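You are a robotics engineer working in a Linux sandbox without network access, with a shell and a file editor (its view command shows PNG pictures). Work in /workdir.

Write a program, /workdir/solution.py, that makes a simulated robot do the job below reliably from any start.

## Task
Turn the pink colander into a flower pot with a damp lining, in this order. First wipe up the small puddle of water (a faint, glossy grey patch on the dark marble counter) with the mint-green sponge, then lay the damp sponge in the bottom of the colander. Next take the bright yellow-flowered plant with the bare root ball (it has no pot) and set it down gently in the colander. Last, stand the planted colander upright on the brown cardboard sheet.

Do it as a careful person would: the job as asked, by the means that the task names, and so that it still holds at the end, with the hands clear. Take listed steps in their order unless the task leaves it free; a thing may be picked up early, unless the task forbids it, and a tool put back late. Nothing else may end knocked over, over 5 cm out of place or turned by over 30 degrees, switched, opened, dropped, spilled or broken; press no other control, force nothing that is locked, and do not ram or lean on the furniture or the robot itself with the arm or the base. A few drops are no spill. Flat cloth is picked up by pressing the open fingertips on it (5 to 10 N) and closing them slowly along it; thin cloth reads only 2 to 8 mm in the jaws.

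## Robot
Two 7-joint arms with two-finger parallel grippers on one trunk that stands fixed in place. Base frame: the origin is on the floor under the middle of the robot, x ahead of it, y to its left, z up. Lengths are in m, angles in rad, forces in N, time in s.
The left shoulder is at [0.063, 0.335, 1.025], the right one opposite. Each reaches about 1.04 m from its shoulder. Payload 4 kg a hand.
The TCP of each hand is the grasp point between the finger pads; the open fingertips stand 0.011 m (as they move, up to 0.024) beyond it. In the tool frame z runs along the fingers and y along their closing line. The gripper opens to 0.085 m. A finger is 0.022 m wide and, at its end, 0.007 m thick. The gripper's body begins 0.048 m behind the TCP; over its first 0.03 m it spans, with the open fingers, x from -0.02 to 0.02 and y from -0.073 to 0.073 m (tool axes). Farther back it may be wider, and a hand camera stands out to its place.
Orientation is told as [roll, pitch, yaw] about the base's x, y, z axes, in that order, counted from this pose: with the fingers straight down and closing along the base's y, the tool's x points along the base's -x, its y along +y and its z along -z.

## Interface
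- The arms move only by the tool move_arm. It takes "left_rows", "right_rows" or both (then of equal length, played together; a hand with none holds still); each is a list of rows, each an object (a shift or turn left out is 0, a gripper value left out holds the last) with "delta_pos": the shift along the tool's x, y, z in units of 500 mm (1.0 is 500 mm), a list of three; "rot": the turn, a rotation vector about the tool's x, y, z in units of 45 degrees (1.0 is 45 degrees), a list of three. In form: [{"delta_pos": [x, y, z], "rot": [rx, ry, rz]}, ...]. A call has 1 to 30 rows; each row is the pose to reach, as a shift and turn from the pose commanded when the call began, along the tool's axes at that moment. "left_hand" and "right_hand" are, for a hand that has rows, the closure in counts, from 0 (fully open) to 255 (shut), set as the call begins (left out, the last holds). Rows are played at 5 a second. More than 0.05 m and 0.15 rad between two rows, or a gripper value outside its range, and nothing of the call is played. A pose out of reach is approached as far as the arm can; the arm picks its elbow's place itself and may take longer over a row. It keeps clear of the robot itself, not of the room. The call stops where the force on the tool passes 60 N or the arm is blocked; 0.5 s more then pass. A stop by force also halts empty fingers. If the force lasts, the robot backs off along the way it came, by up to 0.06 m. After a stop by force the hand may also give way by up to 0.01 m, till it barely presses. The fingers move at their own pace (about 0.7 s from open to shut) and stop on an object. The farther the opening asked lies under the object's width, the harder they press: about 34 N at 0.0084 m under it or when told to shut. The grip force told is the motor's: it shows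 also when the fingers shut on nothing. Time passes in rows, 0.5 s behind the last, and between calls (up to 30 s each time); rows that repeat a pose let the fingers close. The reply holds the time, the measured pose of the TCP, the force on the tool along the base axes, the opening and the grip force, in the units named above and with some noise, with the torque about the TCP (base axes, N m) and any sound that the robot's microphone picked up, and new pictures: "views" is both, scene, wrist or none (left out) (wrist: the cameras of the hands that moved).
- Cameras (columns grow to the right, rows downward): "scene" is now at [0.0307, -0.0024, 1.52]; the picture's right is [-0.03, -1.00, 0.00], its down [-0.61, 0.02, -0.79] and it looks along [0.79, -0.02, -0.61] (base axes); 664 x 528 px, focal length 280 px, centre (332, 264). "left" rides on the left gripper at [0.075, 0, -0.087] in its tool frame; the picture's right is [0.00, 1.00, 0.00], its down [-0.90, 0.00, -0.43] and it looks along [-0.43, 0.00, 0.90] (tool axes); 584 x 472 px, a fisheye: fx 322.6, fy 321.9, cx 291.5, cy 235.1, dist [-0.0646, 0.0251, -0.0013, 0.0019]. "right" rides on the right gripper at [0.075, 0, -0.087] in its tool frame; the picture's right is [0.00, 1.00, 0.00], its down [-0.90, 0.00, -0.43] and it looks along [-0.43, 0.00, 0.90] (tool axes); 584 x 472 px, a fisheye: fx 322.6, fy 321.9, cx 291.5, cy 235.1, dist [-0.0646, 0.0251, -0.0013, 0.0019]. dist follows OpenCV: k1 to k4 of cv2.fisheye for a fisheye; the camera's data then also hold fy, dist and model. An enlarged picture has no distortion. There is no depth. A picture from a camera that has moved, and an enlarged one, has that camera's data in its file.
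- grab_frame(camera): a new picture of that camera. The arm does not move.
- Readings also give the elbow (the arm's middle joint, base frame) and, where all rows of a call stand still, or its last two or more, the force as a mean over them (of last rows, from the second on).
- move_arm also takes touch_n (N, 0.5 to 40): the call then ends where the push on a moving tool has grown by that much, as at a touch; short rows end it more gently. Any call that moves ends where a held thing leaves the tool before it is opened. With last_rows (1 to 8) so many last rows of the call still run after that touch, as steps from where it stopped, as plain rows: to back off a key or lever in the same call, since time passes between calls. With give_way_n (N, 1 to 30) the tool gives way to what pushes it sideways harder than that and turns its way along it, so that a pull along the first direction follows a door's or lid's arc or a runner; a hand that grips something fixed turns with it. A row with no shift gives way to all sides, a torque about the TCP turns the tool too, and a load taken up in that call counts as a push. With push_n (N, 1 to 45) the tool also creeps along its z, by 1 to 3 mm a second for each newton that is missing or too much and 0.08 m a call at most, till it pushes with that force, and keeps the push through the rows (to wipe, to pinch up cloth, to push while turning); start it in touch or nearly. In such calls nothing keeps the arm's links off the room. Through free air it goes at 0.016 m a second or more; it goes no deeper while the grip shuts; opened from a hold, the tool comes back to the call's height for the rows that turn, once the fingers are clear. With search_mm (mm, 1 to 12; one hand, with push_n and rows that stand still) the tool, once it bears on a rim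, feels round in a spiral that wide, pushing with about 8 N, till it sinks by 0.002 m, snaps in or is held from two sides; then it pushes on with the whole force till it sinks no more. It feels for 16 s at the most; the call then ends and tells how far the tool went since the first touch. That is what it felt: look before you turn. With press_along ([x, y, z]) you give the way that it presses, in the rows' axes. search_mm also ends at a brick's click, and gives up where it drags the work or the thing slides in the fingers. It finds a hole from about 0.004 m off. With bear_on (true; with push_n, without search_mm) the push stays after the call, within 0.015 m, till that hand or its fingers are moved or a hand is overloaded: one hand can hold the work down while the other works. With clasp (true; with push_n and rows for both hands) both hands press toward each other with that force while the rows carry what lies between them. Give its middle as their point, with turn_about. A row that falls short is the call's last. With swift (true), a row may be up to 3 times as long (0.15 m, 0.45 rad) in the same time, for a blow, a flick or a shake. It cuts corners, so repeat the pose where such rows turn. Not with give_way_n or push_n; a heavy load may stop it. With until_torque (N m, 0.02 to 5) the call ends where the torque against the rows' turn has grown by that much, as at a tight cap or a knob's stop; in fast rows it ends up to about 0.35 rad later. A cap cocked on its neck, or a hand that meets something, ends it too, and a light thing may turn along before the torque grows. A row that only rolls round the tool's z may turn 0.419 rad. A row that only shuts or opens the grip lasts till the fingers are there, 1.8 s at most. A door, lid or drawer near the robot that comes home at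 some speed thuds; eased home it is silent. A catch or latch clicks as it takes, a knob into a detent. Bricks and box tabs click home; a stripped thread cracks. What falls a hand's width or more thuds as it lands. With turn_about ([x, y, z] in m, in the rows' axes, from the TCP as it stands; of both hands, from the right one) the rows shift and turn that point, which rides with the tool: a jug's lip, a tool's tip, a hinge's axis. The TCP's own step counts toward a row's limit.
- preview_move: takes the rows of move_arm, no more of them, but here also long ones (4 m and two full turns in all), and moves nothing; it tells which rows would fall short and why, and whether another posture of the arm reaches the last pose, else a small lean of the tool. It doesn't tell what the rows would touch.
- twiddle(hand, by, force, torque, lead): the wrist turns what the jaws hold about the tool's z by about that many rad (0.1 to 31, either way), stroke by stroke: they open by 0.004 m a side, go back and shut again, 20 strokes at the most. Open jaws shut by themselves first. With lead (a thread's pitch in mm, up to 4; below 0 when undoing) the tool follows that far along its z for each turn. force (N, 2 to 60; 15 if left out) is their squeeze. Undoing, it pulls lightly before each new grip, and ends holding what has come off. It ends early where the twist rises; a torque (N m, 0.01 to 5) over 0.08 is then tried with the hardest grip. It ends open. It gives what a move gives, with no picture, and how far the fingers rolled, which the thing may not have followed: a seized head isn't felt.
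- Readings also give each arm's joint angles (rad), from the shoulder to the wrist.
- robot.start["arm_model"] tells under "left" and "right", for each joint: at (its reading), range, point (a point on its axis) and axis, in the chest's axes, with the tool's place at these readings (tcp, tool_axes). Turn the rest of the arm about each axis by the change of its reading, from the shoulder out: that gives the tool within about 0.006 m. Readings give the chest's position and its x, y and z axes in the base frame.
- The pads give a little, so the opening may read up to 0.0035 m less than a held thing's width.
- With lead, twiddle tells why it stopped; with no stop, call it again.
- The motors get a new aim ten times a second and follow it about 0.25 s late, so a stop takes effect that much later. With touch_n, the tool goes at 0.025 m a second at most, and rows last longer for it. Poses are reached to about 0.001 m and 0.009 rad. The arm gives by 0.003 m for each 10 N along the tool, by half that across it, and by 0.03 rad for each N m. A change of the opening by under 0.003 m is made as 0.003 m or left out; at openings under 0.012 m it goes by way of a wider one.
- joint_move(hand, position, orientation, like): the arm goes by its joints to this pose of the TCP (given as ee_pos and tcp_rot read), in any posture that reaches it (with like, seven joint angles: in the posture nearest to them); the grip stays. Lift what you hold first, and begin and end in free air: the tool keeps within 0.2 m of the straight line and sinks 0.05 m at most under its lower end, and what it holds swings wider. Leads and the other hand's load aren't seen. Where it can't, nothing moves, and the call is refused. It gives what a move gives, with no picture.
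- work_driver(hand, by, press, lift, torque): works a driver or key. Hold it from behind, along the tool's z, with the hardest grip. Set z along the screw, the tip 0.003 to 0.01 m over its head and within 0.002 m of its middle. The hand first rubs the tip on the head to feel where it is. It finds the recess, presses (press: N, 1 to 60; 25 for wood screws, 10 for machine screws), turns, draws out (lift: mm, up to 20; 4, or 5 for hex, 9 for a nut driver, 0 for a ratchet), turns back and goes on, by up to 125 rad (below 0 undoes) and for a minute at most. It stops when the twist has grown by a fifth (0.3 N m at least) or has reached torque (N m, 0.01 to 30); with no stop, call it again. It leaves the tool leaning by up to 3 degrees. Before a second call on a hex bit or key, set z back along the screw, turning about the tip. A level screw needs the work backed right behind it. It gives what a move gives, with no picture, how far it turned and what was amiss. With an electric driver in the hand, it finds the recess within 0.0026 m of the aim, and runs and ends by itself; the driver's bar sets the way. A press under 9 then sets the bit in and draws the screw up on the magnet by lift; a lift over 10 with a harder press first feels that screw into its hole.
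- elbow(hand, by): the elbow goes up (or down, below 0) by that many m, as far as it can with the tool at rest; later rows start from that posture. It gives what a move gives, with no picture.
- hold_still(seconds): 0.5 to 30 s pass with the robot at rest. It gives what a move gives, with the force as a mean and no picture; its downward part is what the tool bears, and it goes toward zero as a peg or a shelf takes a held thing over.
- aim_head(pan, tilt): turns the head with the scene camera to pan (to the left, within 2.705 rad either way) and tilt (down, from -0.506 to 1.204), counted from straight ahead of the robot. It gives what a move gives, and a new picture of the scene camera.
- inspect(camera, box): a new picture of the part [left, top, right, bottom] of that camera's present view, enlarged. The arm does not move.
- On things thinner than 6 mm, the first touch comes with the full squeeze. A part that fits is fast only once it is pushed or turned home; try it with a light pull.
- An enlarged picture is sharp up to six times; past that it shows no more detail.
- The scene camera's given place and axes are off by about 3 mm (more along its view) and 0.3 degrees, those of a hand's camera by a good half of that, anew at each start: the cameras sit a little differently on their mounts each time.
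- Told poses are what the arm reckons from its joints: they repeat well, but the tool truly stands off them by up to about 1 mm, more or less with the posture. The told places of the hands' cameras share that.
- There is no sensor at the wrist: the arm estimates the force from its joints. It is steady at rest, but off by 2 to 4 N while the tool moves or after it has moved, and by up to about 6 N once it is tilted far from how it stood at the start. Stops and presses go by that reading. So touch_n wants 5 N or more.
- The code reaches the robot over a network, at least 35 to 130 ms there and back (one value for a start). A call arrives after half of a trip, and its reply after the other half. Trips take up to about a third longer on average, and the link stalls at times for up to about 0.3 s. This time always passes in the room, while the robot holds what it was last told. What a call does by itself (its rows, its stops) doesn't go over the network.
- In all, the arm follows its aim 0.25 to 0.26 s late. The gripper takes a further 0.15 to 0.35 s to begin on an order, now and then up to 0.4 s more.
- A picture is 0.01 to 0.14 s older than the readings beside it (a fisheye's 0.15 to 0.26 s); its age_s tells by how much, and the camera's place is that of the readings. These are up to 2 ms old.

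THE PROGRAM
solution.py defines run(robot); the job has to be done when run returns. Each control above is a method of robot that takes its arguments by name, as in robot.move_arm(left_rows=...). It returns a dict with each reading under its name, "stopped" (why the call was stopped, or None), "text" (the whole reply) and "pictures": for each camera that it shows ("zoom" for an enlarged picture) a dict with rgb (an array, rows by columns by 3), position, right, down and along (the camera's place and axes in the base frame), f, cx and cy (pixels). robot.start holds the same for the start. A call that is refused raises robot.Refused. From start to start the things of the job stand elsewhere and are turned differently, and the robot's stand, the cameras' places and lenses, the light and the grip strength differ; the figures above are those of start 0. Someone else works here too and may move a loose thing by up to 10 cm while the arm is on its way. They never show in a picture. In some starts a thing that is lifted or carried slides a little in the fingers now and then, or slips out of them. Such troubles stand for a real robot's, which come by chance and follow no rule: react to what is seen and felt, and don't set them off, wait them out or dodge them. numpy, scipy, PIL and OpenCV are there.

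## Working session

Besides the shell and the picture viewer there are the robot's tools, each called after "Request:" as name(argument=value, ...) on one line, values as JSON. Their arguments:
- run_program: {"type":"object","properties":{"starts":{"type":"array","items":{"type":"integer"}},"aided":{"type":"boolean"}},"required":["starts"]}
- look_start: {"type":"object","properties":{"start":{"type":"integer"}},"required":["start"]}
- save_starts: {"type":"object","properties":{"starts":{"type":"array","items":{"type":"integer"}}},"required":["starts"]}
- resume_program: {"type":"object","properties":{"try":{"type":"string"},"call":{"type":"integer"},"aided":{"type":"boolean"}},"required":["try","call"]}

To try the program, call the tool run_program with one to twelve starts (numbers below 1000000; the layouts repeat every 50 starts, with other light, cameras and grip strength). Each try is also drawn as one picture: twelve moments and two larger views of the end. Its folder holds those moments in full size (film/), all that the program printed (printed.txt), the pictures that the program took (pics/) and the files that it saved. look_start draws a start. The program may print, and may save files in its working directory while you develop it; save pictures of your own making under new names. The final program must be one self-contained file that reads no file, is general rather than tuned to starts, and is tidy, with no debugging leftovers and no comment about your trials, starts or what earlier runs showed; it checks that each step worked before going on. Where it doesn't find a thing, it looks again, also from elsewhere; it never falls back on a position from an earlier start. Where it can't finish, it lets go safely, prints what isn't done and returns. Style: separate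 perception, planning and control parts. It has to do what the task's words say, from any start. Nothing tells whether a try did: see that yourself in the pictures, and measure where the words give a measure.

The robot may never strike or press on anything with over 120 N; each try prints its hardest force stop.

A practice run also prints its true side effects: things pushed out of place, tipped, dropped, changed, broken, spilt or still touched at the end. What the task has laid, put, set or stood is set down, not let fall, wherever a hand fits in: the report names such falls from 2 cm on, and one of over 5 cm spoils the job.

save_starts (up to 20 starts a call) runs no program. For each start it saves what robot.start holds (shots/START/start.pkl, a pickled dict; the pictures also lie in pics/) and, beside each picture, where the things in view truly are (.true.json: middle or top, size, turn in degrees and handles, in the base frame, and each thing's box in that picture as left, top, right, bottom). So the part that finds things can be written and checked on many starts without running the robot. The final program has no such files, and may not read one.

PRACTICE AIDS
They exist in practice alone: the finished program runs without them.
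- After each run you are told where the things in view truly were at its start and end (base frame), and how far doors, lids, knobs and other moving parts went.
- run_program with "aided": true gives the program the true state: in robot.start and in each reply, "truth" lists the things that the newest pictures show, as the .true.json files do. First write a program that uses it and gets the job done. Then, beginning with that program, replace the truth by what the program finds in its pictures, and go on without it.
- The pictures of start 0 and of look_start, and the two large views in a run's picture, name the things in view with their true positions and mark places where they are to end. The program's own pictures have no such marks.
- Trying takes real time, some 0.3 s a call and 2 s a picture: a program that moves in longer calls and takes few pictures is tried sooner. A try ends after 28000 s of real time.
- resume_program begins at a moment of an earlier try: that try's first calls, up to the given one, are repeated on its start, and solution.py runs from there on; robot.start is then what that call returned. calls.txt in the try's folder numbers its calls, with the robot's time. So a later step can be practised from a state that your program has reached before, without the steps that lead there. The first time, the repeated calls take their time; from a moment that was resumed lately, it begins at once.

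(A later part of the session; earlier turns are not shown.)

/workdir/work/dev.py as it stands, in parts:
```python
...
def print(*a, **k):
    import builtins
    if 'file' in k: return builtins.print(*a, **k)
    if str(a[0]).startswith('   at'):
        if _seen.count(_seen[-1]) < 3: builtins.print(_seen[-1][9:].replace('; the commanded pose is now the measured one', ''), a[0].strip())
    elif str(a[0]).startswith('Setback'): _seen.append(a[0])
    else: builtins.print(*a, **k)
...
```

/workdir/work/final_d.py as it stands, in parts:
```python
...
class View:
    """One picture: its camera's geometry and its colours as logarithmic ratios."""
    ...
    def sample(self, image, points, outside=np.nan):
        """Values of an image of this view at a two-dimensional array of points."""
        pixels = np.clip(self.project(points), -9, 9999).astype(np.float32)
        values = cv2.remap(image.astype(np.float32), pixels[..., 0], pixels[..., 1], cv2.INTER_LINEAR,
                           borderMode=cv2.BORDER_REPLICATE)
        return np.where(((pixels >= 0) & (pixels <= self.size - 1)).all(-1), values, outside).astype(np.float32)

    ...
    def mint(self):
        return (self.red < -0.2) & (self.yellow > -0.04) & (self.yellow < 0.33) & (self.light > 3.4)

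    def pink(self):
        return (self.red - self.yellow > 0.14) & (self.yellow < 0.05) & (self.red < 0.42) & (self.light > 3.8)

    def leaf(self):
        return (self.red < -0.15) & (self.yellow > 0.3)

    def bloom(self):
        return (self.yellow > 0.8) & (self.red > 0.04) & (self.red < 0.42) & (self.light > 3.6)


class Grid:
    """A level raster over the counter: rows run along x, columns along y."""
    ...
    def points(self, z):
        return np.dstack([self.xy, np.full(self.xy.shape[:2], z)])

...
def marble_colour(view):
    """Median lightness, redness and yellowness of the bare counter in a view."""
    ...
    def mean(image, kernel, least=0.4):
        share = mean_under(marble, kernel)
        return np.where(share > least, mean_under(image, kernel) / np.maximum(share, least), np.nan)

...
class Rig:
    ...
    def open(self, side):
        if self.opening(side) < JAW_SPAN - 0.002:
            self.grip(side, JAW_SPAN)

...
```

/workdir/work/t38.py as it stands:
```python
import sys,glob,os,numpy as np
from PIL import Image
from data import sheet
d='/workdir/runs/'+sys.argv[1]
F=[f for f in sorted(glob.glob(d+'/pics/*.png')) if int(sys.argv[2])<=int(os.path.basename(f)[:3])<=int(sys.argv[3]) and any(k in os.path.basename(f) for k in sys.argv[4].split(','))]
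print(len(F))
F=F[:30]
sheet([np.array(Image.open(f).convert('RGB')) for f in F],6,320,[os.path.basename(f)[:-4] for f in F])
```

```bash
cd /workdir/work && cat src/b_see.py
```

```text
# ------------------------------------------------------------------ perception: pictures

class View:
    """One picture: its camera's geometry and its colours as logarithmic ratios."""

    def __init__(self, picture):
        self.origin = np.array(picture['position'], float)
        self.axes = np.array([picture['right'], picture['down'], picture['along']], float)
        self.focal = np.array([picture['f'], picture.get('fy', picture['f'])], float)
        self.centre = np.array([picture['cx'], picture['cy']], float)
        self.lens = picture['dist'] if picture.get('model') == 'fisheye' else None
        logs = np.log(cv2.GaussianBlur(np.asarray(picture['rgb'], np.float32), (0, 0), 0.8) + 3)
        self.light = logs.mean(2)
        self.red = logs[..., 0] - logs[..., 1]
        self.yellow = logs[..., 1] - logs[..., 2]
        self.shade = cv2.morphologyEx(self.light, cv2.MORPH_OPEN, np.ones((5, 5)))      # without roots and veins
        self.size = np.array(self.light.shape[::-1])

    def project(self, points):
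        """Pixels of points in the base frame."""
        local = (np.asarray(points, float) - self.origin) @ self.axes.T
        across, depth = local[..., :2], local[..., 2:]
        if self.lens is None:
            return self.centre + self.focal * across / np.maximum(depth, 1e-4)
        radius = np.linalg.norm(across, axis=-1, keepdims=True) + 1e-9
        off = np.arctan2(radius, depth)
        bent = off * (1 + sum(k * off ** (2 * i + 2) for i, k in enumerate(self.lens)))
        return self.centre + self.focal * bent * across / radius

    def sample(self, image, points, outside=np.nan):
        """Values of an image of this view at a two-dimensional array of points."""
        pixels = np.clip(self.project(points), -9, 9999).astype(np.float32)
        values = cv2.remap(image.astype(np.float32), pixels[..., 0], pixels[..., 1], cv2.INTER_LINEAR,
                           borderMode=cv2.BORDER_REPLICATE)
        return np.where(((pixels >= 0) & (pixels <= self.size - 1)).all(-1), values, outside).astype(np.float32)

    def box(self, centre, half):
        """The part of the picture that holds a ball of that radius, for enlarging."""
        corners = self.project(centre + half * np.array([[1, 1], [-1, -1]]) @ self.axes[:2])
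        low, high = corners.min(0), corners.max(0)
        span = np.minimum((high - low).max() * self.size / self.size.min(), self.size)
        low = np.clip((low + high - span) / 2, 0, self.size - span)
        return [int(v) for v in (*low, *(low + span))]

    def above_fingers(self):
        """The part of a hand's picture that its own fingers never cover."""
        rows = np.indices(self.light.shape)[0]
        return (rows < self.centre[1] + 0.07 * self.focal[1]) | (self.lens is None)

    def specks(self):
        """How much each pixel stands out as a small pale spot."""
        spots = cv2.morphologyEx(self.light, cv2.MORPH_TOPHAT, np.ones((15, 15)))
        return cv2.GaussianBlur(np.minimum(spots, 1), (0, 0), 2.5)

    def mint(self):
        return (self.red < -0.2) & (self.yellow > -0.04) & (self.yellow < 0.33) & (self.light > 3.4)

    def pink(self):
        return (self.red - self.yellow > 0.14) & (self.yellow < 0.05) & (self.red < 0.42) & (self.light > 3.8)

    def leaf(self):
        return (self.red < -0.15) & (self.yellow > 0.3)

    def bloom(self):
        return (self.yellow > 0.8) & (self.red > 0.04) & (self.red < 0.42) & (self.light > 3.6)


class Grid:
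    """A level raster over the counter: rows run along x, columns along y."""

    def __init__(self, bounds, cell):
        self.cell = cell
        self.corner = np.array([bounds[0], bounds[2]])
        self.xy = np.stack(np.meshgrid(np.arange(*bounds[:2], cell), np.arange(*bounds[2:], cell), indexing='ij'), -1)

    @classmethod
    def around(cls, centre, half, cell):
        return cls((centre[0] - half, centre[0] + half, centre[1] - half, centre[1] + half), cell)

    @classmethod
    def search(cls, near, half, cell):
        """The neighbourhood of a point, or the whole work area without one."""
        return cls(WORK_AREA, cell) if near is None else cls.around(near, half, cell)

    def points(self, z):
        return np.dstack([self.xy, np.full(self.xy.shape[:2], z)])

    def offsets(self, half):
        """x and y of the cells of a square kernel."""
        steps = np.arange(-int(half / self.cell), int(half / self.cell) + 1) * self.cell
        return np.meshgrid(steps, steps, indexing='ij')

    def peak(self, score):
        index = np.unravel_index(np.argmax(score), score.shape)
        return self.xy[index], float(score[index])

    def middle(self, weight, near, radius):
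        """The weighted mean of the cells round a point."""
        weight = weight * (np.linalg.norm(self.xy - near, axis=-1) < radius)
        return (self.xy * weight[..., None]).sum((0, 1)) / weight.sum()


def mean_under(image, kernel):
    """The image's mean under a kernel's mask, at every cell."""
    kernel = kernel.astype(np.float32)
    return cv2.filter2D(image.astype(np.float32), -1, kernel / kernel.sum(), borderType=cv2.BORDER_CONSTANT)


def climb(score, guess, steps):
    """Parameters near the guess that maximise a score, and that score."""
    steps = np.asarray(steps, float)
    simplex = np.vstack([np.zeros(len(steps)), np.eye(len(steps))])
    best = minimize(lambda v: -score(guess + v * steps), simplex[0], method='Nelder-Mead',
                    options=dict(initial_simplex=simplex, xatol=0.03, fatol=1e-4, maxfev=80 * len(steps)))
    return guess + best.x * steps, -float(best.fun)


def marble_colour(view):
    """Median lightness, redness and yellowness of the bare counter in a view."""
    points = Grid(WORK_AREA, 0.01).points(COUNTER)
    light, red, yellow = (view.sample(image, points) for image in (view.light, view.red, view.yellow))
    grey = (abs(red - 0.1) < 0.15) & (abs(yellow - 0.07) < 0.12)
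    if grey.sum() < 10:
        return float(np.median(view.light)), 0.1, 0.07
    dark = grey & (light < np.percentile(light[grey], 30) + 0.35)
    return tuple(float(np.median(values[dark])) for values in (light, red, yellow))


# ------------------------------------------------------------------ perception: things

FAIR_FIT, GOOD_FIT = 0.95, 1.1      # likenesses at which a plant's pose is believed, and needs no second look


def find_sponge(view, near=None, floor=COUNTER):
    """The sponge's footprint is what its outline covers on both its upper and its lower plane."""
    grid = Grid.search(near, 0.2, 0.002 if near is None else 0.001)
    mint = view.mint()
    footprint = np.minimum(*(view.sample(mint, grid.points(z), 0)
                             for z in (floor + 0.003, floor + SPONGE_HEIGHT - 0.002))) > 0.5
    outlines, _ = cv2.findContours(footprint.astype(np.uint8), cv2.RETR_EXTERNAL, cv2.CHAIN_APPROX_NONE)
    if not outlines:
        return None
    outline = max(outlines, key=cv2.contourArea)
    corners = cv2.boxPoints(cv2.minAreaRect(outline))[:, ::-1] * grid.cell + grid.corner
    short, long = sorted([corners[1] - corners[0], corners[2] - corners[1]], key=np.linalg.norm)
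    if abs(np.linalg.norm(long) - SPONGE_LENGTH) > 0.022 or abs(np.linalg.norm(short) - SPONGE_WIDTH) > 0.018:
        return None
    return Spot(at_height(corners.mean(0), floor), bearing(long))


def find_lining(view, colander):
    """The sponge in the colander, on its bottom or some way up its wall."""
    for rise in (0.0, 0.012, 0.024):
        sponge = find_sponge(view, colander, colander[2] + LINING_HEIGHT + rise)
        if sponge is not None and gap(sponge.place, colander) < 0.07:
            return Spot(sponge.place - rise * UP, sponge.yaw)       # the fingers feel their way down to it
    return None


def find_rim(view, near=None, floor=COUNTER):
    """The middle of the colander's foot, from the circle that is pink inside and not outside."""
    pink = view.pink()
    z = floor + RIM_HEIGHT
    grid = Grid.search(near, 0.3, 0.004)
    radius = np.hypot(*grid.offsets(0.14))
    seen = view.sample(pink, grid.points(z), 0)
    guess, score = grid.peak(mean_under(seen, (radius > 0.098) & (radius < 0.116))
                             - mean_under(seen, (radius > 0.122) & (radius < 0.136)))
    if score < 0.25:
        return None
    soft = cv2.GaussianBlur(pink.astype(np.float32), (0, 0), 1.0)
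    radii = RIM_RADIUS - 0.003 + np.array([-0.007, -0.005, -0.003, -0.001, 0.001, 0.002, 0.003, 0.005])
    rings = (radii[:, None, None] * level(np.linspace(0, 2 * np.pi, 120, endpoint=False))).reshape(-1, 3)

    def fit(centres):
        values = view.sample(soft, np.reshape(centres, (-1, 1, 3)) + rings, 0).reshape(-1, 2, 4, 120).mean(2)
        return np.mean(np.maximum(values[:, 0] - values[:, 1], 0) ** 2, 1)

    nearby = Grid.around(guess, 0.07, 0.004)
    guess, _ = nearby.peak(fit(nearby.points(z)).reshape(nearby.xy.shape[:2]))
    return at_height(climb(lambda centre: fit(at_height(centre, z))[0], guess, [0.003, 0.003])[0], floor)


def colander_strays(view, place):
    """Whether much of the pink in a view lies outside the outline of a colander at that place."""
    circle = level(np.linspace(0, 2 * np.pi, 48, endpoint=False))
    profile = ((FOOT_RADIUS + 0.01, 0.0), (0.11, 0.07), (RIM_RADIUS + 0.006, RIM_HEIGHT))
    rings = np.vstack([place + radius * circle + z * UP for radius, z in profile])
    outline = cv2.convexHull(view.project(rings).astype(np.int32))
    inside = cv2.fillConvexPoly(np.zeros(view.light.shape, np.uint8), outline, 1) > 0
    pink = cv2.morphologyEx(view.pink().astype(np.uint8), cv2.MORPH_OPEN, np.ones((3, 3))) > 0
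    if not pink.any():
        return True
    pink &= view.light > np.percentile(view.light[pink], 75) - 0.55         # not its dim mirror image
    return (pink & ~inside).sum() > 0.03 * pink.sum()


def find_handles(view, place):
    """Bearing of the line through the colander's two handles: bright steel bows beside the rim."""
    light, red, yellow = marble_colour(view)
    steel = (view.light > light + 0.2) & (abs(view.red - red + 0.06) < 0.09) & (view.yellow < yellow + 0.03)
    yaws = np.radians(np.arange(0, 360, 1.0))

    def share(half):
        points = np.vstack([half, np.multiply(half, [1, -1, 1])])
        return view.sample(steel, place + points @ turn('z', yaws[:, None]).transpose(0, 2, 1), 0).mean(1)

    bar = np.linspace([HANDLE_REACH, 0.002, HANDLE_HEIGHT], [HANDLE_REACH, HANDLE_HALF, HANDLE_HEIGHT], 6)
    legs = bar[-1] + np.linspace([-0.003, 0.006, -0.001], [-0.011, 0.013, -0.005], 4)
    score = share(bar) + share(legs) - share(bar + [0.009, 0, 0]) - share(bar + [0.002, HANDLE_HALF + 0.012, 0])
    both = (np.maximum(score, 0) ** 2).reshape(2, -1).sum(0)
    print('slide handles', both.max().round(2), both[abs(wrap(yaws[:180] - yaws[both.argmax()], np.pi)) > 0.3].max().round(2), file=SPY.trace) #DEV
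    return float(yaws[both.argmax()]) if both.max() > 0.5 else None


def find_sheet(view, near=None):
    """The cardboard: a rectangle of its size that is brown inside, with marble round it."""
    light, red, yellow = marble_colour(view)
    brown = (view.light > light + 0.3) & (abs(view.red - red - 0.07) < 0.08) & (abs(view.yellow - yellow - 0.17) < 0.09)
    marble = (view.light < light + 0.35) & (abs(view.red - red) < 0.12) & (abs(view.yellow - yellow) < 0.1)
    z = COUNTER + SHEET_HEIGHT
    grid = Grid(np.add(WORK_AREA, [0, 0.25, 0, 0]), 0.008) if near is None else Grid.around(near, 0.42, 0.008)
    is_brown, is_marble = (view.sample(mask, grid.points(z), 0) for mask in (brown, marble))
    x, y = grid.offsets(0.27)
    guesses = []
    for yaw in np.radians(np.arange(0, 180, 6.0)):
        beyond = np.maximum(abs(x * np.cos(yaw) + y * np.sin(yaw)) - SHEET_LENGTH / 2,
                            abs(y * np.cos(yaw) - x * np.sin(yaw)) - SHEET_WIDTH / 2)
        centre, score = grid.peak(mean_under(is_brown - 2 * is_marble, beyond < 0)
                                  + mean_under(0.5 * is_marble - 1.5 * is_brown, (beyond > 0) & (beyond < 0.03)))
        guesses.append((score, np.append(centre, yaw)))
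    score, guess = max(guesses, key=lambda entry: entry[0])
    if score < 0.45:
        return None
    contrast = cv2.GaussianBlur(brown.astype(np.float32) - marble, (0, 0), 1.0)
    run = np.linspace(-1, 1, 30)
    edge = np.concatenate([np.stack(pair, -1) for s in (-np.ones(30), np.ones(30)) for pair in ((run, s), (s, run))])
    margins = np.array([-0.007, -0.004, -0.0015, 0.0015, 0.004, 0.007])[:, None, None]
    frames = edge * (np.array([SHEET_LENGTH, SHEET_WIDTH]) / 2 + margins)

    def fit(pose):
        values = view.sample(contrast, at_height(pose, z) + frames @ turn('z', pose[2]).T[:2], 0)
        return values[:3].mean() - values[3:].mean()

    pose, _ = climb(fit, guess, [0.004, 0.004, 0.04])
    return Spot(at_height(pose, z), float(pose[2]))


def find_patch(view, mask, grid, z, least):
    """The middle of the largest crown-sized patch of a mask, taken to be at height z."""
    seen = view.sample(mask, grid.points(z), 0)
    centre, share = grid.peak(mean_under(seen, np.hypot(*grid.offsets(0.08)) < 0.07))
    return None if share < least else at_height(grid.middle(seen, centre, 0.1), z)


def find_bloom(view, near=None, z=COUNTER + BALL_HEIGHT / 2 + BLOOM_REACH):
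    """The middle of the largest bunch of bright yellow flowers, taken to be at height z."""
    return find_patch(view, view.bloom(), Grid.search(near, 0.3, 0.004), z, 0.08)


def find_lying_crown(view):
    """The middle of the leaves of a plant that lies between the things at either side of the work."""
    return find_patch(view, view.leaf() | view.bloom(), Grid((0.30, 1.06, -0.48, 0.62), 0.004), COUNTER + 0.06, 0.3)


def find_crown(view):
    """Roughly where the plant's crown is: low over the counter, high over the colander, or lying."""
    for z in (COUNTER + 0.15, COUNTER + BED_HEIGHT + BALL_HEIGHT / 2 + BLOOM_REACH):
        bloom = find_bloom(view, z=z)
        if bloom is not None:
            return bloom
    return find_lying_crown(view)


def ball_outline(view, plant):
    """Points round the root ball's outline in that view, and the outward direction at each."""
    circle = level(np.linspace(0, 2 * np.pi, 32, endpoint=False)) @ tilt_to(plant.axis).T
    half = BALL_HEIGHT / 2 * plant.axis
    corners = plant.ball + np.vstack([BALL_FOOT * circle - half, BALL_TOP * circle + half])
    order = cv2.convexHull(view.project(corners).astype(np.float32), returnPoints=False)[:, 0]
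    hull = corners[np.append(order, order[0])]
    run = np.append(0, np.cumsum(np.linalg.norm(np.diff(hull, axis=0), axis=1)))
    edge = np.column_stack([np.interp(np.linspace(0, run[-1], 72, endpoint=False), run, c) for c in hull.T])
    outward = np.cross(np.roll(edge, -1, 0) - np.roll(edge, 1, 0), edge - view.origin)
    outward /= np.linalg.norm(outward, axis=1, keepdims=True)
    return edge, outward * np.sign((outward * (edge - plant.ball)).sum())


def ball_contrast(view, plant, shifts):
    """For each shift of the plant: how well its ball's outline parts dark soil from something lighter."""
    edge, outward = ball_outline(view, plant)
    points = edge + np.reshape(shifts, (-1, 1, 3))
    bare = ~view.leaf()
    steps = []
    for width in (0.0012, 0.0025, 0.005):
        inner, outer = points - width * outward, points + width * outward
        step = view.sample(view.shade, outer) - view.sample(view.shade, inner)
        steps.append(np.nan_to_num(step) * view.sample(bare, inner, 0))
    return np.clip(np.array(steps) / 0.35, -0.5, 1).mean((0, 2))


@lru_cache(maxsize=4)
def plant_maps(view):
    """How much each pixel looks like soil, which is darker and warmer than the marble, and like the crown."""
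    light, red, _ = marble_colour(view)
    warm = cv2.GaussianBlur(view.red, (0, 0), 2) - red
    soil = np.clip((light - view.shade) / 0.5, 0, 1) * np.clip(warm / 0.05 + 0.4, 0, 1) * (warm < 0.35)
    return soil, cv2.blur((view.leaf() | view.bloom()).astype(np.float32), (7, 7))


def plant_colours(view, plant, shifts):
    """For each shift of the plant: how well soil fills its ball's outline, and leaves or flowers its crown."""
    edge = ball_outline(view, plant)[0][::4] - plant.ball
    ball = np.vstack([0.4 * edge, 0.75 * edge])
    crown = np.vstack([reach * plant.axis + 0.6 * edge for reach in (LEAF_REACH, BLOOM_REACH - 0.02)])
    middle = plant.ball + np.reshape(shifts, (-1, 1, 3))
    soil, foliage = plant_maps(view)
    return (view.sample(soil, middle + ball, 0).mean(1) + view.sample(foliage, middle + crown, 0).mean(1)) / 2


def plant_likeness(views, plant, shifts):
    """For each shift of the plant: how well it fits these views, by its ball's outline and by its colours."""
    return np.mean([ball_contrast(view, plant, shifts) + plant_colours(view, plant, shifts) for view in views], 0)


def fit_ball(view, guess):
    """The plant moved so that its ball fits a near view best, and how well. A standing one keeps its height."""
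    fallen = guess.tilt > UPRIGHT
    grid = Grid.around((0, 0), 0.028, 0.004)
    shifts = np.reshape([grid.points(z) for z in (np.arange(-0.03, 0.021, 0.01) if fallen else [0.0])], (-1, 3))
    rough = shifts[np.argmax(ball_contrast(view, guess, shifts) - 60 * shifts[:, 2] ** 2)]

    def moved(change):
        return Plant(guess.ball + change[:3], turn('z', change[3]) @ guess.axis)

    change, score = climb(lambda v: ball_contrast(view, moved(v), np.zeros(3))[0] - 60 * v[2] ** 2 - 0.3 * v[3] ** 2,
                          np.append(rough, 0.0), [0.003, 0.003, 0.005 * fallen, 0.1 * fallen])
    print('slide ball', round(score, 2), change.round(3), file=SPY.trace) #DEV
    return moved(change), score


def crossing(origins, points):
    """The point nearest to the rays from these origins through these points."""
    across = [np.eye(3) - np.outer(ray, ray) for ray in map(unit, np.subtract(points, origins))]
    return np.linalg.solve(sum(across), sum(plane @ origin for plane, origin in zip(across, origins)))


def resting_plant(xy, lean, colander=None):
    """The plant whose ball rests at xy, on the counter or the lining; lean is its tilt as a level vector."""
    tilt = np.linalg.norm(lean)
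    rise = BALL_HEIGHT / 2 * np.cos(tilt)
    floor = COUNTER
    if colander is not None and gap(xy, colander) < 0.1:
        floor = colander[2] + BED_HEIGHT + 1.5 * max(gap(xy, colander) - 0.045, 0)      # the wall rises
    z = floor + max(BALL_FOOT * np.sin(tilt) + rise, BALL_TOP * np.sin(tilt) - rise)
    return Plant(at_height(xy, z), at_height(np.sin(tilt) * unit(lean), np.cos(tilt)))


def best_plant(guesses, fit, colander):
    """The best fit of a resting plant, starting from the few best guesses, and that plant.

    A guess holds the ball's x and y, the lean, and how much higher the ball is than on the lining.
    """
    def placed(pose):
        plant = resting_plant(pose[:2], pose[2:4], colander)
        return Plant(plant.ball + pose[4] * UP, plant.axis)

    fits = [(0.0, None)]
    for _, guess in cheapest_first(guesses)[:3]:
        pose, score = climb(lambda v: fit(placed(v), np.zeros((1, 3)))[0] - 100 * v[4] ** 2,
                            guess, [0.004, 0.004, 0.1, 0.1, -0.012 * may_be_off_lining(placed(guess), colander)])
        fits.append((score, placed(pose)))
    return max(fits, key=lambda entry: entry[0])


def may_be_off_lining(plant, colander):
    return gap(plant.ball, colander) < 0.1 and plant.tilt > UPRIGHT


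def plant_under(views, bloom, colander):
    """Likeness and pose of the plant, at any lean, whose flowers are at that point."""
    def fit(plant, shifts):
        apart = np.linalg.norm(plant.ball + BLOOM_REACH * plant.axis + shifts - bloom, axis=-1)
        return plant_likeness(views, plant, shifts) - 60 * apart ** 2

    grid = Grid.around((0, 0), 0.025, 0.005)
    guesses = []
    for tilt in np.linspace(0, LYING, 5):
        for lean in tilt * level(np.linspace(0, 2 * np.pi, 1 + int(23 * np.sin(tilt)), endpoint=False))[:, :2]:
            plant = resting_plant(bloom[:2] - BLOOM_REACH * np.sin(tilt) * unit(lean), lean, colander)
            for rise in (0.0, -0.02) if may_be_off_lining(plant, colander) else (0.0,):
                if abs(plant.ball[2] + rise + BLOOM_REACH * np.cos(tilt) - bloom[2]) < 0.04:
                    shifts = grid.points(rise).reshape(-1, 3)
                    scores = fit(plant, shifts)
                    x, y, _ = plant.ball + shifts[scores.argmax()]
                    guesses.append((-scores.max(), np.array([x, y, *lean, rise])))
    return best_plant(guesses, fit, colander)


def plant_around(views, near, colander):
    """Likeness and pose of the plant that stands or lies on the counter somewhere round that point."""
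    everywhere = Grid.around((0, 0), 0.27, 0.008).points(0.0).reshape(-1, 3)
    guesses = []
    for lean in [np.zeros(2), *LYING * level(np.radians(np.arange(0, 360, 15)))[:, :2]]:
        plant = resting_plant(near[:2], lean)
        shifts = everywhere[np.argsort(sum(plant_colours(view, plant, everywhere) for view in views))[-60:]]
        scores = plant_likeness(views, plant, shifts)
        x, y, _ = plant.ball + shifts[scores.argmax()]
        guesses.append((-scores.max(), np.array([x, y, *lean, 0.0])))
    return best_plant(guesses, lambda plant, shifts: plant_likeness(views, plant, shifts), colander)


def find_plant(views, near, colander):
    """Likeness and pose of the plant, however it rests. Some view has to show its yellow flowers."""
    sightings = [point for point in (find_bloom(view, near, near[2]) for view in views) if point is not None]
    likeness, plant = 0.0, None
    if len(sightings) == len(views):
        likeness, plant = plant_under(views, crossing([view.origin for view in views], sightings), colander)
    if likeness < FAIR_FIT and sightings:
        likeness, plant = plant_around(views, near, colander)
    return likeness, plant


def faces_flowers(view):
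    """Whether a hand's camera shows the flowers, which are out of its sight while the hand holds the ball."""
    return view.bloom().mean() > 0.005


def amid_leaves(view):
    """Whether the crown fills the middle of a hand's picture, as it does right at the jaws."""
    width, height = view.size // 3
    return (view.leaf() | view.bloom())[height:2 * height, width:2 * width].mean() > 0.4


def ball_slide(before, after, plant, grasp):
    """How the held plant has moved in the jaws between two pictures of that hand's camera, or None if unclear.

    Plant and grasp are as they were in the first picture. The pale specks on the soil are matched.
    The answer is the ball's shift along the tool's x and z, and its pitch away from the hand.
    """
    grid = Grid.around((0, 0), BALL_TOP, 0.0015)
    face = plant.ball + grid.points(BALL_HEIGHT / 2) @ tilt_to(plant.axis).T
    soil = cv2.erode((cv2.GaussianBlur(before.red, (0, 0), 3) > 0).astype(np.uint8), np.ones((11, 11)))
    face = face[(np.linalg.norm(grid.xy, axis=-1) < BALL_TOP - 0.005) & (before.sample(soil, face, 0) > 0.5)]
    if len(face) < 50:
        return None
    old, new = before.specks(), after.specks()
    pattern = before.sample(old, face[None], 0)[0]
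    pattern = unit(pattern - pattern.mean())

    def match(shifts, pitch):
        turned = grasp.point + Rotation.from_rotvec(-pitch * grasp.axes[:, 1]).apply(face - grasp.point)
        seen = before.sample(new, turned + (shifts @ grasp.axes[:, ::2].T)[:, None], 0)
        seen -= seen.mean(1, keepdims=True)
        return seen @ pattern / (np.linalg.norm(seen, axis=1) + 1e-6)

    shifts = Grid((-0.021, 0.0151, -0.0105, 0.0121), 0.0015).xy.reshape(-1, 2)
    guesses = []
    for pitch in np.radians(np.arange(-15, 41, 2.5)):
        scores = match(shifts, pitch)
        guesses.append((-scores.max(), np.append(shifts[scores.argmax()], pitch)))
    slide, score = climb(lambda v: match(v[None, :2], v[2])[0], best_of(guesses), [0.001, 0.001, 0.02])
    print('slide', (slide * [1e3, 1e3, 57.3]).round(1), round(score, 2), len(face), file=SPY.trace) #DEV
    return slide if score > 0.6 else None


def bare_places(view, plant):
    """Places on the counter or the cardboard where nothing but that plant stands or lies."""
    light, red, yellow = marble_colour(view)
    plain = (abs(view.red - red) < 0.14) & (abs(view.yellow - yellow - 0.08) < 0.18) & (view.light > light - 0.6)
    plain = (plain & ~view.pink()).astype(np.uint8)
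    for middle in (plant.ball + reach * plant.axis for reach in (0.0, LEAF_REACH, BLOOM_REACH)):
        ring = middle + CROWN_RADIUS * level(np.linspace(0, 2 * np.pi, 16, endpoint=False)) @ view.axes
        cv2.fillConvexPoly(plain, view.project(ring).astype(np.int32), 1)
    grid = Grid((0.38, 0.88, -0.5, 0.52), 0.01)
    share = mean_under(view.sample(plain, grid.points(COUNTER), 0), np.hypot(*grid.offsets(0.07)) < 0.07)
    return grid.points(COUNTER)[::4, ::4][share[::4, ::4] > 0.92]


def puddle_map(view, grid, size=0.026):
    """How much each cell looks like the middle of a wet patch of that radius; NaN where it is hidden.

    Water is smooth, a little lighter than the marble and greyer than the marble on every side.
    """
    points = grid.points(COUNTER)
    light, red, yellow = (view.sample(image, points) - usual for image, usual
                          in zip((view.light, view.red, view.yellow), marble_colour(view)))
    marble = (abs(light) < 0.45) & (abs(red + yellow) < 0.22) & (abs(red - yellow) < 0.09)
    marble &= view.sample(view.above_fingers(), points, 0) > 0.5
    marble = cv2.erode(marble.astype(np.uint8), np.ones((3, 3))) > 0
    warmth, light = np.where(marble, red + yellow, 0), np.where(marble, light, 0)
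    x, y = grid.offsets(size + 0.04)
    radius, sector = np.hypot(x, y), np.floor(np.arctan2(y, x) / (np.pi / 3)) % 6
    core, ring = radius < size, (radius > size + 0.016) & (radius < size + 0.036)

    def mean(image, kernel, least=0.4):
        share = mean_under(marble, kernel)
        return np.where(share > least, mean_under(image, kernel) / np.maximum(share, least), np.nan)

    def spread(image):
        return np.sqrt(np.maximum(mean(image ** 2, core) - mean(image, core) ** 2, 0))

    inside = mean(warmth, core, 0.8)
    drops = np.sort([mean(warmth, ring & (sector == k)) - inside for k in range(6)], 0)
    greyer = np.minimum((drops[0] + drops[2]) / 2, -inside)
    lighter = mean(light, core)
    misfit = np.maximum(abs(lighter - mean(light, ring) - 0.09) - 0.1, 0) + np.maximum(0.05 - lighter, 0)
    cramped = np.maximum(0.75 - mean_under(marble | (view.sample(view.pink(), points, 0) > 0.5), ring), 0)
    return greyer - 0.6 * spread(warmth) - 0.3 * spread(light) - 0.4 * misfit - 0.15 * cramped


def wet_patches(views, near=None, size=0.026):
    """The patches that look wet in every view that shows them (glare moves with the camera), the clearest first."""
    grid = Grid.search(near, 0.13, 0.004)
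    score = np.nan_to_num(np.fmin.reduce([puddle_map(view, grid, size) for view in views]), nan=-1.0)
    if near is not None:
        score[np.linalg.norm(grid.xy - near[:2], axis=-1) > 0.07] = -1.0
    patches = []
    while score.max() > 0.02 and len(patches) < 5:
        centre, _ = grid.peak(score)
        print('slide wet', size, len(views), centre.round(3), round(score.max(), 3), file=SPY.trace) #DEV
        patches.append(at_height(grid.middle(np.maximum(score, 0), centre, 0.04), COUNTER))
        score[np.linalg.norm(grid.xy - centre, axis=-1) < 0.08] = -1.0
    return patches


def sponge_in_jaws(view, pose):
    """Whether a hand's own camera shows mint green just ahead of its jaws."""
    spots = np.stack(np.meshgrid(np.linspace(0.012, 0.03, 5), np.linspace(-0.015, 0.015, 5), [0.004]), -1)[:, :, 0]
    return view.sample(view.mint(), pose.point + spots @ pose.axes.T, 0).mean() > 0.5
```

```bash
cd /workdir/work && python t38.py 073_start300 6 80 zoom,right,left,scene && ls ../runs/073_start300/pics | grep png | sed -n 18,40p
```

```text
25
044_scene.png
045_zoom.png
049_right.png
050_right.png
056_right.png
063_scene.png
064_zoom.png
065_scene.png
069_right.png
073_scene.png
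078_right.png
081_scene.png
084_right.png
089_left.png
094_right.png
101_left.png
107_right.png
112_right.png
116_right.png
122_right.png
128_right.png
132_scene.png
133_zoom.png
```

View /workdir/work/a.png

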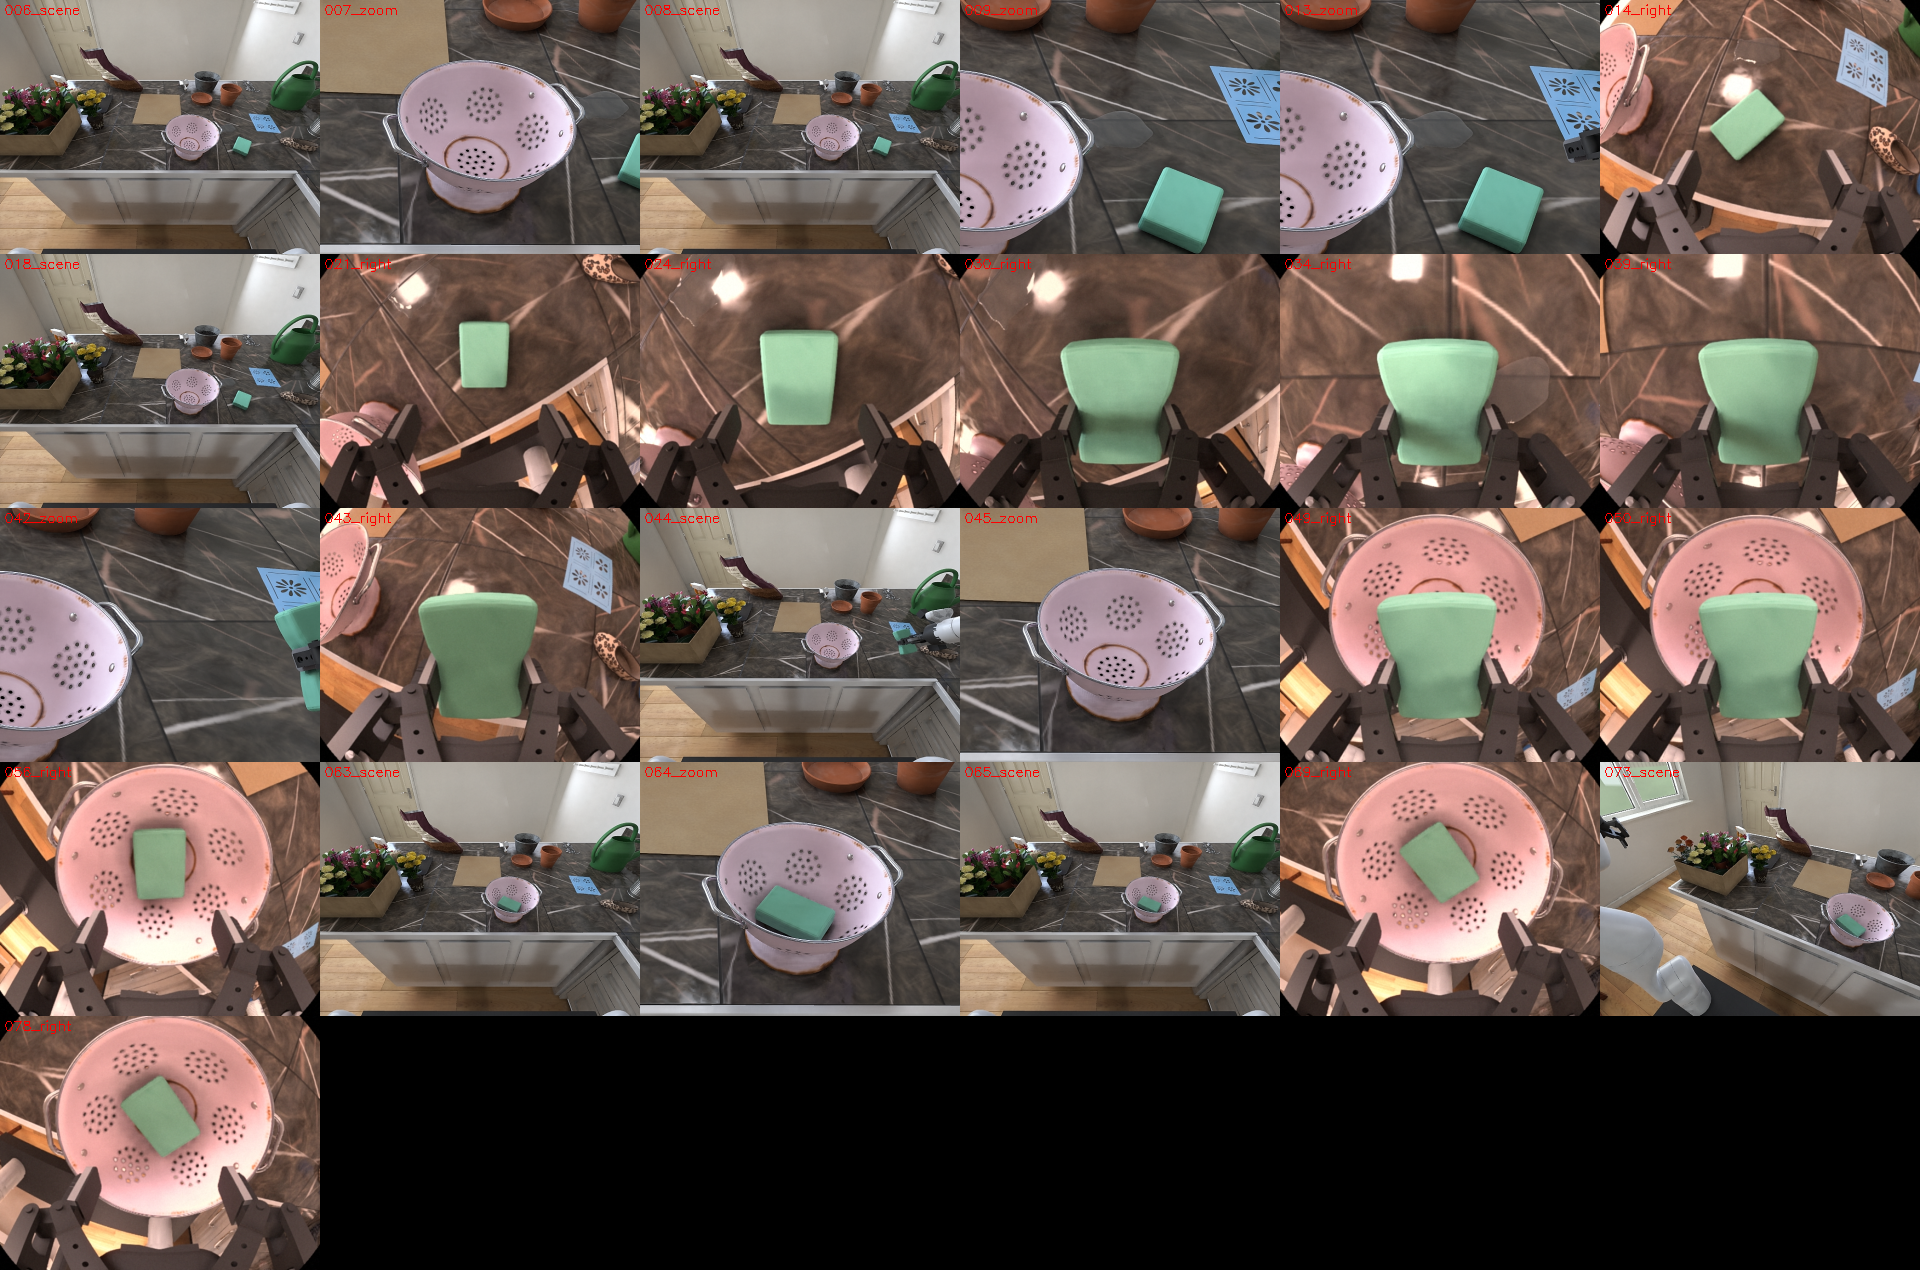

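```bash
cd /workdir/work && cat data.py; cat > /tmp/c1.py <<'E'
import sys; sys.path.insert(0,'/workdir'); sys.path.insert(0,'/workdir/work')
import json, numpy as np, solution as S
from PIL import Image
def load(f):
    d=json.load(open(f[:-4]+'.json')); d['rgb']=np.array(Image.open(f).convert('RGB')); return S.View(d)
for n in ('021_right','024_right','030_right','043_right','049_right','056_right','069_right','064_zoom'):
    v=load('/workdir/runs/073_start300/pics/%s.png'%n)
    m=(v.red<-0.08)&(v.light>3.5)
    print(n, m.sum(), v.mint().sum(), [np.percentile(a[m],[5,50,95]).round(3) for a in (v.red,v.yellow,v.light)], np.round(S.marble_colour(v),3), v.pink().sum())
E
python /tmp/c1.py
```

```text
import glob,json,os,sys,numpy as np,cv2
sys.path.insert(0,'/workdir/work')
from geo import load
def pics(d,tag=None,cam=None):
    f=[x for x in glob.glob(d+'/**/piclog.json',recursive=True)]
    if not f: return []
    L=json.load(open(f[0]));out=[];F=sorted(glob.glob(d+'/pics/*.json'));F=[x for x in F if '.true' not in x]
    J=[json.load(open(x)) for x in F];used=set()
    for e in L[::-1]:
        for i in range(len(F)-1,-1,-1):
            if i not in used and F[i].endswith('_'+e['cam']+'.json') and abs(J[i]['f']-e['f'])<.2 and np.allclose(J[i]['position'],e['pos'],atol=2e-4):
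                used.add(i);e['file']=F[i][:-5]+'.png';break
    for e in L:
        if 'file' in e and (tag is None or e['tag']==tag or (tag.endswith('*') and e['tag'].startswith(tag[:-1]))) and (cam is None or e['cam']==cam):
            p=load(e['file']);p.update(truth=e['truth'],tag=e['tag'],state=e['state'],file=e['file'],run=os.path.basename(d),cam=e['cam']);out.append(p)
    return out
def allpics(pat,tag=None,cam=None):
    out=[]
    for q in pat.split(','):
        for d in sorted(glob.glob(f'/workdir/runs/{q}*')): out+=pics(d,tag,cam)
    return out
def sheet(ims,n,w,names=None,path='/workdir/work/a.png'):
    L=[]
    h=int(w*ims[0].shape[0]/ims[0].shape[1])
    for i,im in enumerate(ims):
        im=np.ascontiguousarray(im)
        if im.ndim==2: im=np.dstack([im]*3)
        im=cv2.resize(im[...,::-1].astype(np.uint8),(w,h),interpolation=cv2.INTER_AREA)
        if names: cv2.putText(im,str(names[i]),(4,14),0,.45,(0,0,255),1)
        L.append(im)
    while len(L)%n:L.append(L[0]*0)
    cv2.imwrite(path,np.vstack([np.hstack(L[i:i+n]) for i in range(0,len(L),n)]))
021_right 10802 9942 [array([-0.24 , -0.223, -0.173]), array([0.189, 0.21 , 0.23 ]), array([4.882, 5.178, 5.241])] [4.014 0.234 0.092] 7290
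024_right 22950 21723 [array([-0.258, -0.231, -0.196]), array([0.193, 0.208, 0.237]), array([4.878, 5.192, 5.256])] [3.996 0.227 0.094] 2057
030_right 40116 38046 [array([-0.266, -0.236, -0.199]), array([0.197, 0.211, 0.273]), array([4.45 , 5.025, 5.16 ])] [3.843 0.223 0.106] 3141
043_right 45756 36727 [array([-0.241, -0.22 , -0.091]), array([-0.115,  0.276,  0.292]), array([4.4  , 4.682, 5.245])] [4.31  0.19  0.056] 25696
049_right 40624 35935 [array([-0.251, -0.223, -0.176]), array([0.17 , 0.211, 0.228]), array([4.725, 5.057, 5.34 ])] [4.238 0.197 0.061] 67463
056_right 11987 234 [array([-0.196, -0.184, -0.118]), array([0.201, 0.231, 0.242]), array([4.902, 4.991, 5.054])] [4.312 0.206 0.056] 85394
069_right 11394 244 [array([-0.197, -0.185, -0.159]), array([0.215, 0.232, 0.245]), array([4.906, 4.975, 5.011])] [4.167 0.216 0.061] 93153
064_zoom 12117 11786 [array([-0.43 , -0.416, -0.254]), array([0.051, 0.117, 0.136]), array([4.346, 4.809, 4.87 ])] [4.265 0.067 0.048] 64316
```

```bash
cd /workdir/work && ls ../shots | tr '\n' ' '; echo; cat > /tmp/c2.py <<'E'
import sys,glob,os; sys.path.insert(0,'/workdir'); sys.path.insert(0,'/workdir/work')
import json, numpy as np, solution as S
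from PIL import Image
def load(f):
    d=json.load(open(f[:-4]+'.json')); d['rgb']=np.array(Image.open(f).convert('RGB')); return S.View(d)
D={}
for d in sorted(glob.glob('/workdir/runs/0*_start*')):
    s=int(d.split('start')[-1])
    if s not in D and os.path.exists(d+'/pics/000_left.png'): D[s]=d
R=[]
for s,d in sorted(D.items()):
    r=[s]
    for c in ('scene','left','right'):
        v=load(d+'/pics/000_%s.png'%c); r+=list(S.marble_colour(v))
    R.append(r)
R=np.array(R); np.set_printoptions(linewidth=200,suppress=True,precision=3)
print(len(R)); print(R[:,1:].mean(0)); print(R[:,1:].std(0)); print(R[:,1:].min(0)); print(R[:,1:].max(0))
print(R[np.argsort(R[:,8])][[0,1,2,3,-4,-3,-2,-1]])
print(R[np.argsort(R[:,9])][[0,1,2,3,-4,-3,-2,-1]])
print(np.corrcoef(R[:,1:].T))
E
python /tmp/c2.py
```

```text
0 1 10 11 12 13 14 15 16 17 18 19 2 20 21 22 23 24 25 26 27 28 29 3 4 5 6 7 8 9 
103
[4.139 0.084 0.059 3.797 0.065 0.03  3.839 0.065 0.032]
[0.112 0.031 0.024 0.14  0.03  0.024 0.212 0.033 0.024]
[ 3.869  0.02  -0.004  3.386 -0.004 -0.02   3.47  -0.001 -0.016]
[4.453 0.227 0.14  4.295 0.152 0.102 4.342 0.234 0.103]
[[ 51.      4.311   0.067   0.034   3.902   0.087   0.033   4.328  -0.001   0.01 ]
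 [ 54.      4.202   0.059   0.048   3.924   0.004  -0.014   3.723   0.002  -0.003]
 [ 16.      4.308   0.049   0.028   3.749   0.014  -0.008   3.792   0.012   0.009]
 [  2.      4.096   0.108   0.084   3.778   0.038   0.005   3.816   0.016   0.01 ]
 [ 65.      4.422   0.048   0.056   3.711  -0.004  -0.004   3.843   0.124   0.041]
 [ 64.      4.239   0.04    0.042   4.229   0.152   0.09    3.663   0.15    0.087]
 [104.      4.162   0.063   0.053   3.669   0.077   0.046   3.799   0.162   0.088]
 [300.      4.053   0.049   0.037   3.694   0.067   0.044   3.923   0.234   0.103]]
[[ 58.      3.983   0.092   0.051   3.766   0.102   0.036   4.318   0.078  -0.016]
 [ 29.      4.2     0.09    0.049   4.2     0.097   0.058   3.755   0.032  -0.016]
 [ 19.      3.979   0.086   0.071   3.81    0.018   0.003   3.8     0.02   -0.013]
 [ 13.      4.167   0.082   0.076   3.858   0.092   0.028   3.644   0.062  -0.007]
 [ 64.      4.239   0.04    0.042   4.229   0.152   0.09    3.663   0.15    0.087]
 [104.      4.162   0.063   0.053   3.669   0.077   0.046   3.799   0.162   0.088]
 [247.      4.115   0.088   0.084   3.774   0.05    0.041   3.879   0.096   0.1  ]
 [300.      4.053   0.049   0.037   3.694   0.067   0.044   3.923   0.234   0.103]]
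[[ 1.    -0.135 -0.105  0.06  -0.146 -0.047  0.328  0.039  0.116]
 [-0.135  1.     0.79   0.115  0.09   0.012 -0.092 -0.038 -0.039]
 [-0.105  0.79   1.     0.048  0.     0.029 -0.152 -0.045 -0.021]
 [ 0.06   0.115  0.048  1.     0.288  0.315 -0.004  0.023 -0.02 ]
 [-0.146  0.09   0.     0.288  1.     0.781 -0.021  0.147  0.084]
 [-0.047  0.012  0.029  0.315  0.781  1.    -0.147  0.218  0.171]
 [ 0.328 -0.092 -0.152 -0.004 -0.021 -0.147  1.     0.079  0.187]
 [ 0.039 -0.038 -0.045  0.023  0.147  0.218  0.079  1.     0.685]
 [ 0.116 -0.039 -0.021 -0.02   0.084  0.171  0.187  0.685  1.   ]]
```

```bash
cd /workdir/work && cat > /tmp/c3.py <<'E'
import sys,glob,os; sys.path.insert(0,'/workdir'); sys.path.insert(0,'/workdir/work')
import json, numpy as np, solution as S, cv2, pickle
from PIL import Image
from multiprocessing import Pool
def load(f):
    d=json.load(open(f[:-4]+'.json')); d['rgb']=np.array(Image.open(f).convert('RGB')); return S.View(d)
D={}
for d in sorted(glob.glob('/workdir/runs/0[3-9]*_start*')):
    s=int(d.split('start')[-1])
    if os.path.exists(d+'/pics/000_left.png') and len(glob.glob(d+'/pics/*.png'))>30: D[s]=d
def wide(v):
    pts=S.Grid(S.WORK_AREA,0.01).points(S.COUNTER)
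    l,r,y=(v.sample(i,pts) for i in (v.light,v.red,v.yellow))
    g=(abs(r-0.1)<0.25)&(abs(y-0.07)<0.18)
    if g.sum()<10: return [np.nan]*3+[0]
    dk=g&(l<np.percentile(l[g],30)+0.35)
    return [float(np.median(a[dk])) for a in (l,r,y)]+[int(dk.sum())]
def one(s):
    d=D[s]; out=[]
    for f in sorted(glob.glob(d+'/pics/*.png'))[:60]:
        c=f.split('_')[-1][:-4]
        v=load(f); e=dict(s=s,f=f,cam=c,m=wide(v))
        for name,m in dict(mint=(v.red<-0.12)&(v.yellow>-0.04)&(v.yellow<0.3)&(v.light>4),pink=v.pink(),leaf=v.leaf(),bloom=v.bloom()).items():
            m=cv2.erode(m.astype(np.uint8),np.ones((5,5)))>0
            if m.sum()>100: e[name]=[float(np.median(a[m])) for a in (v.light,v.red,v.yellow)]+[int(m.sum())]
        out.append(e)
    return out
if __name__=='__main__':
    with Pool(os.cpu_count()) as p: R=sum(p.map(one,sorted(D)),[])
    pickle.dump(R,open('/tmp/cast.pkl','wb')); print(len(D),len(R),os.cpu_count())
E
time python /tmp/c3.py
```

```text
103 5600 2
real	1m18.417s
user	2m18.483s
sys	0m6.828s
```

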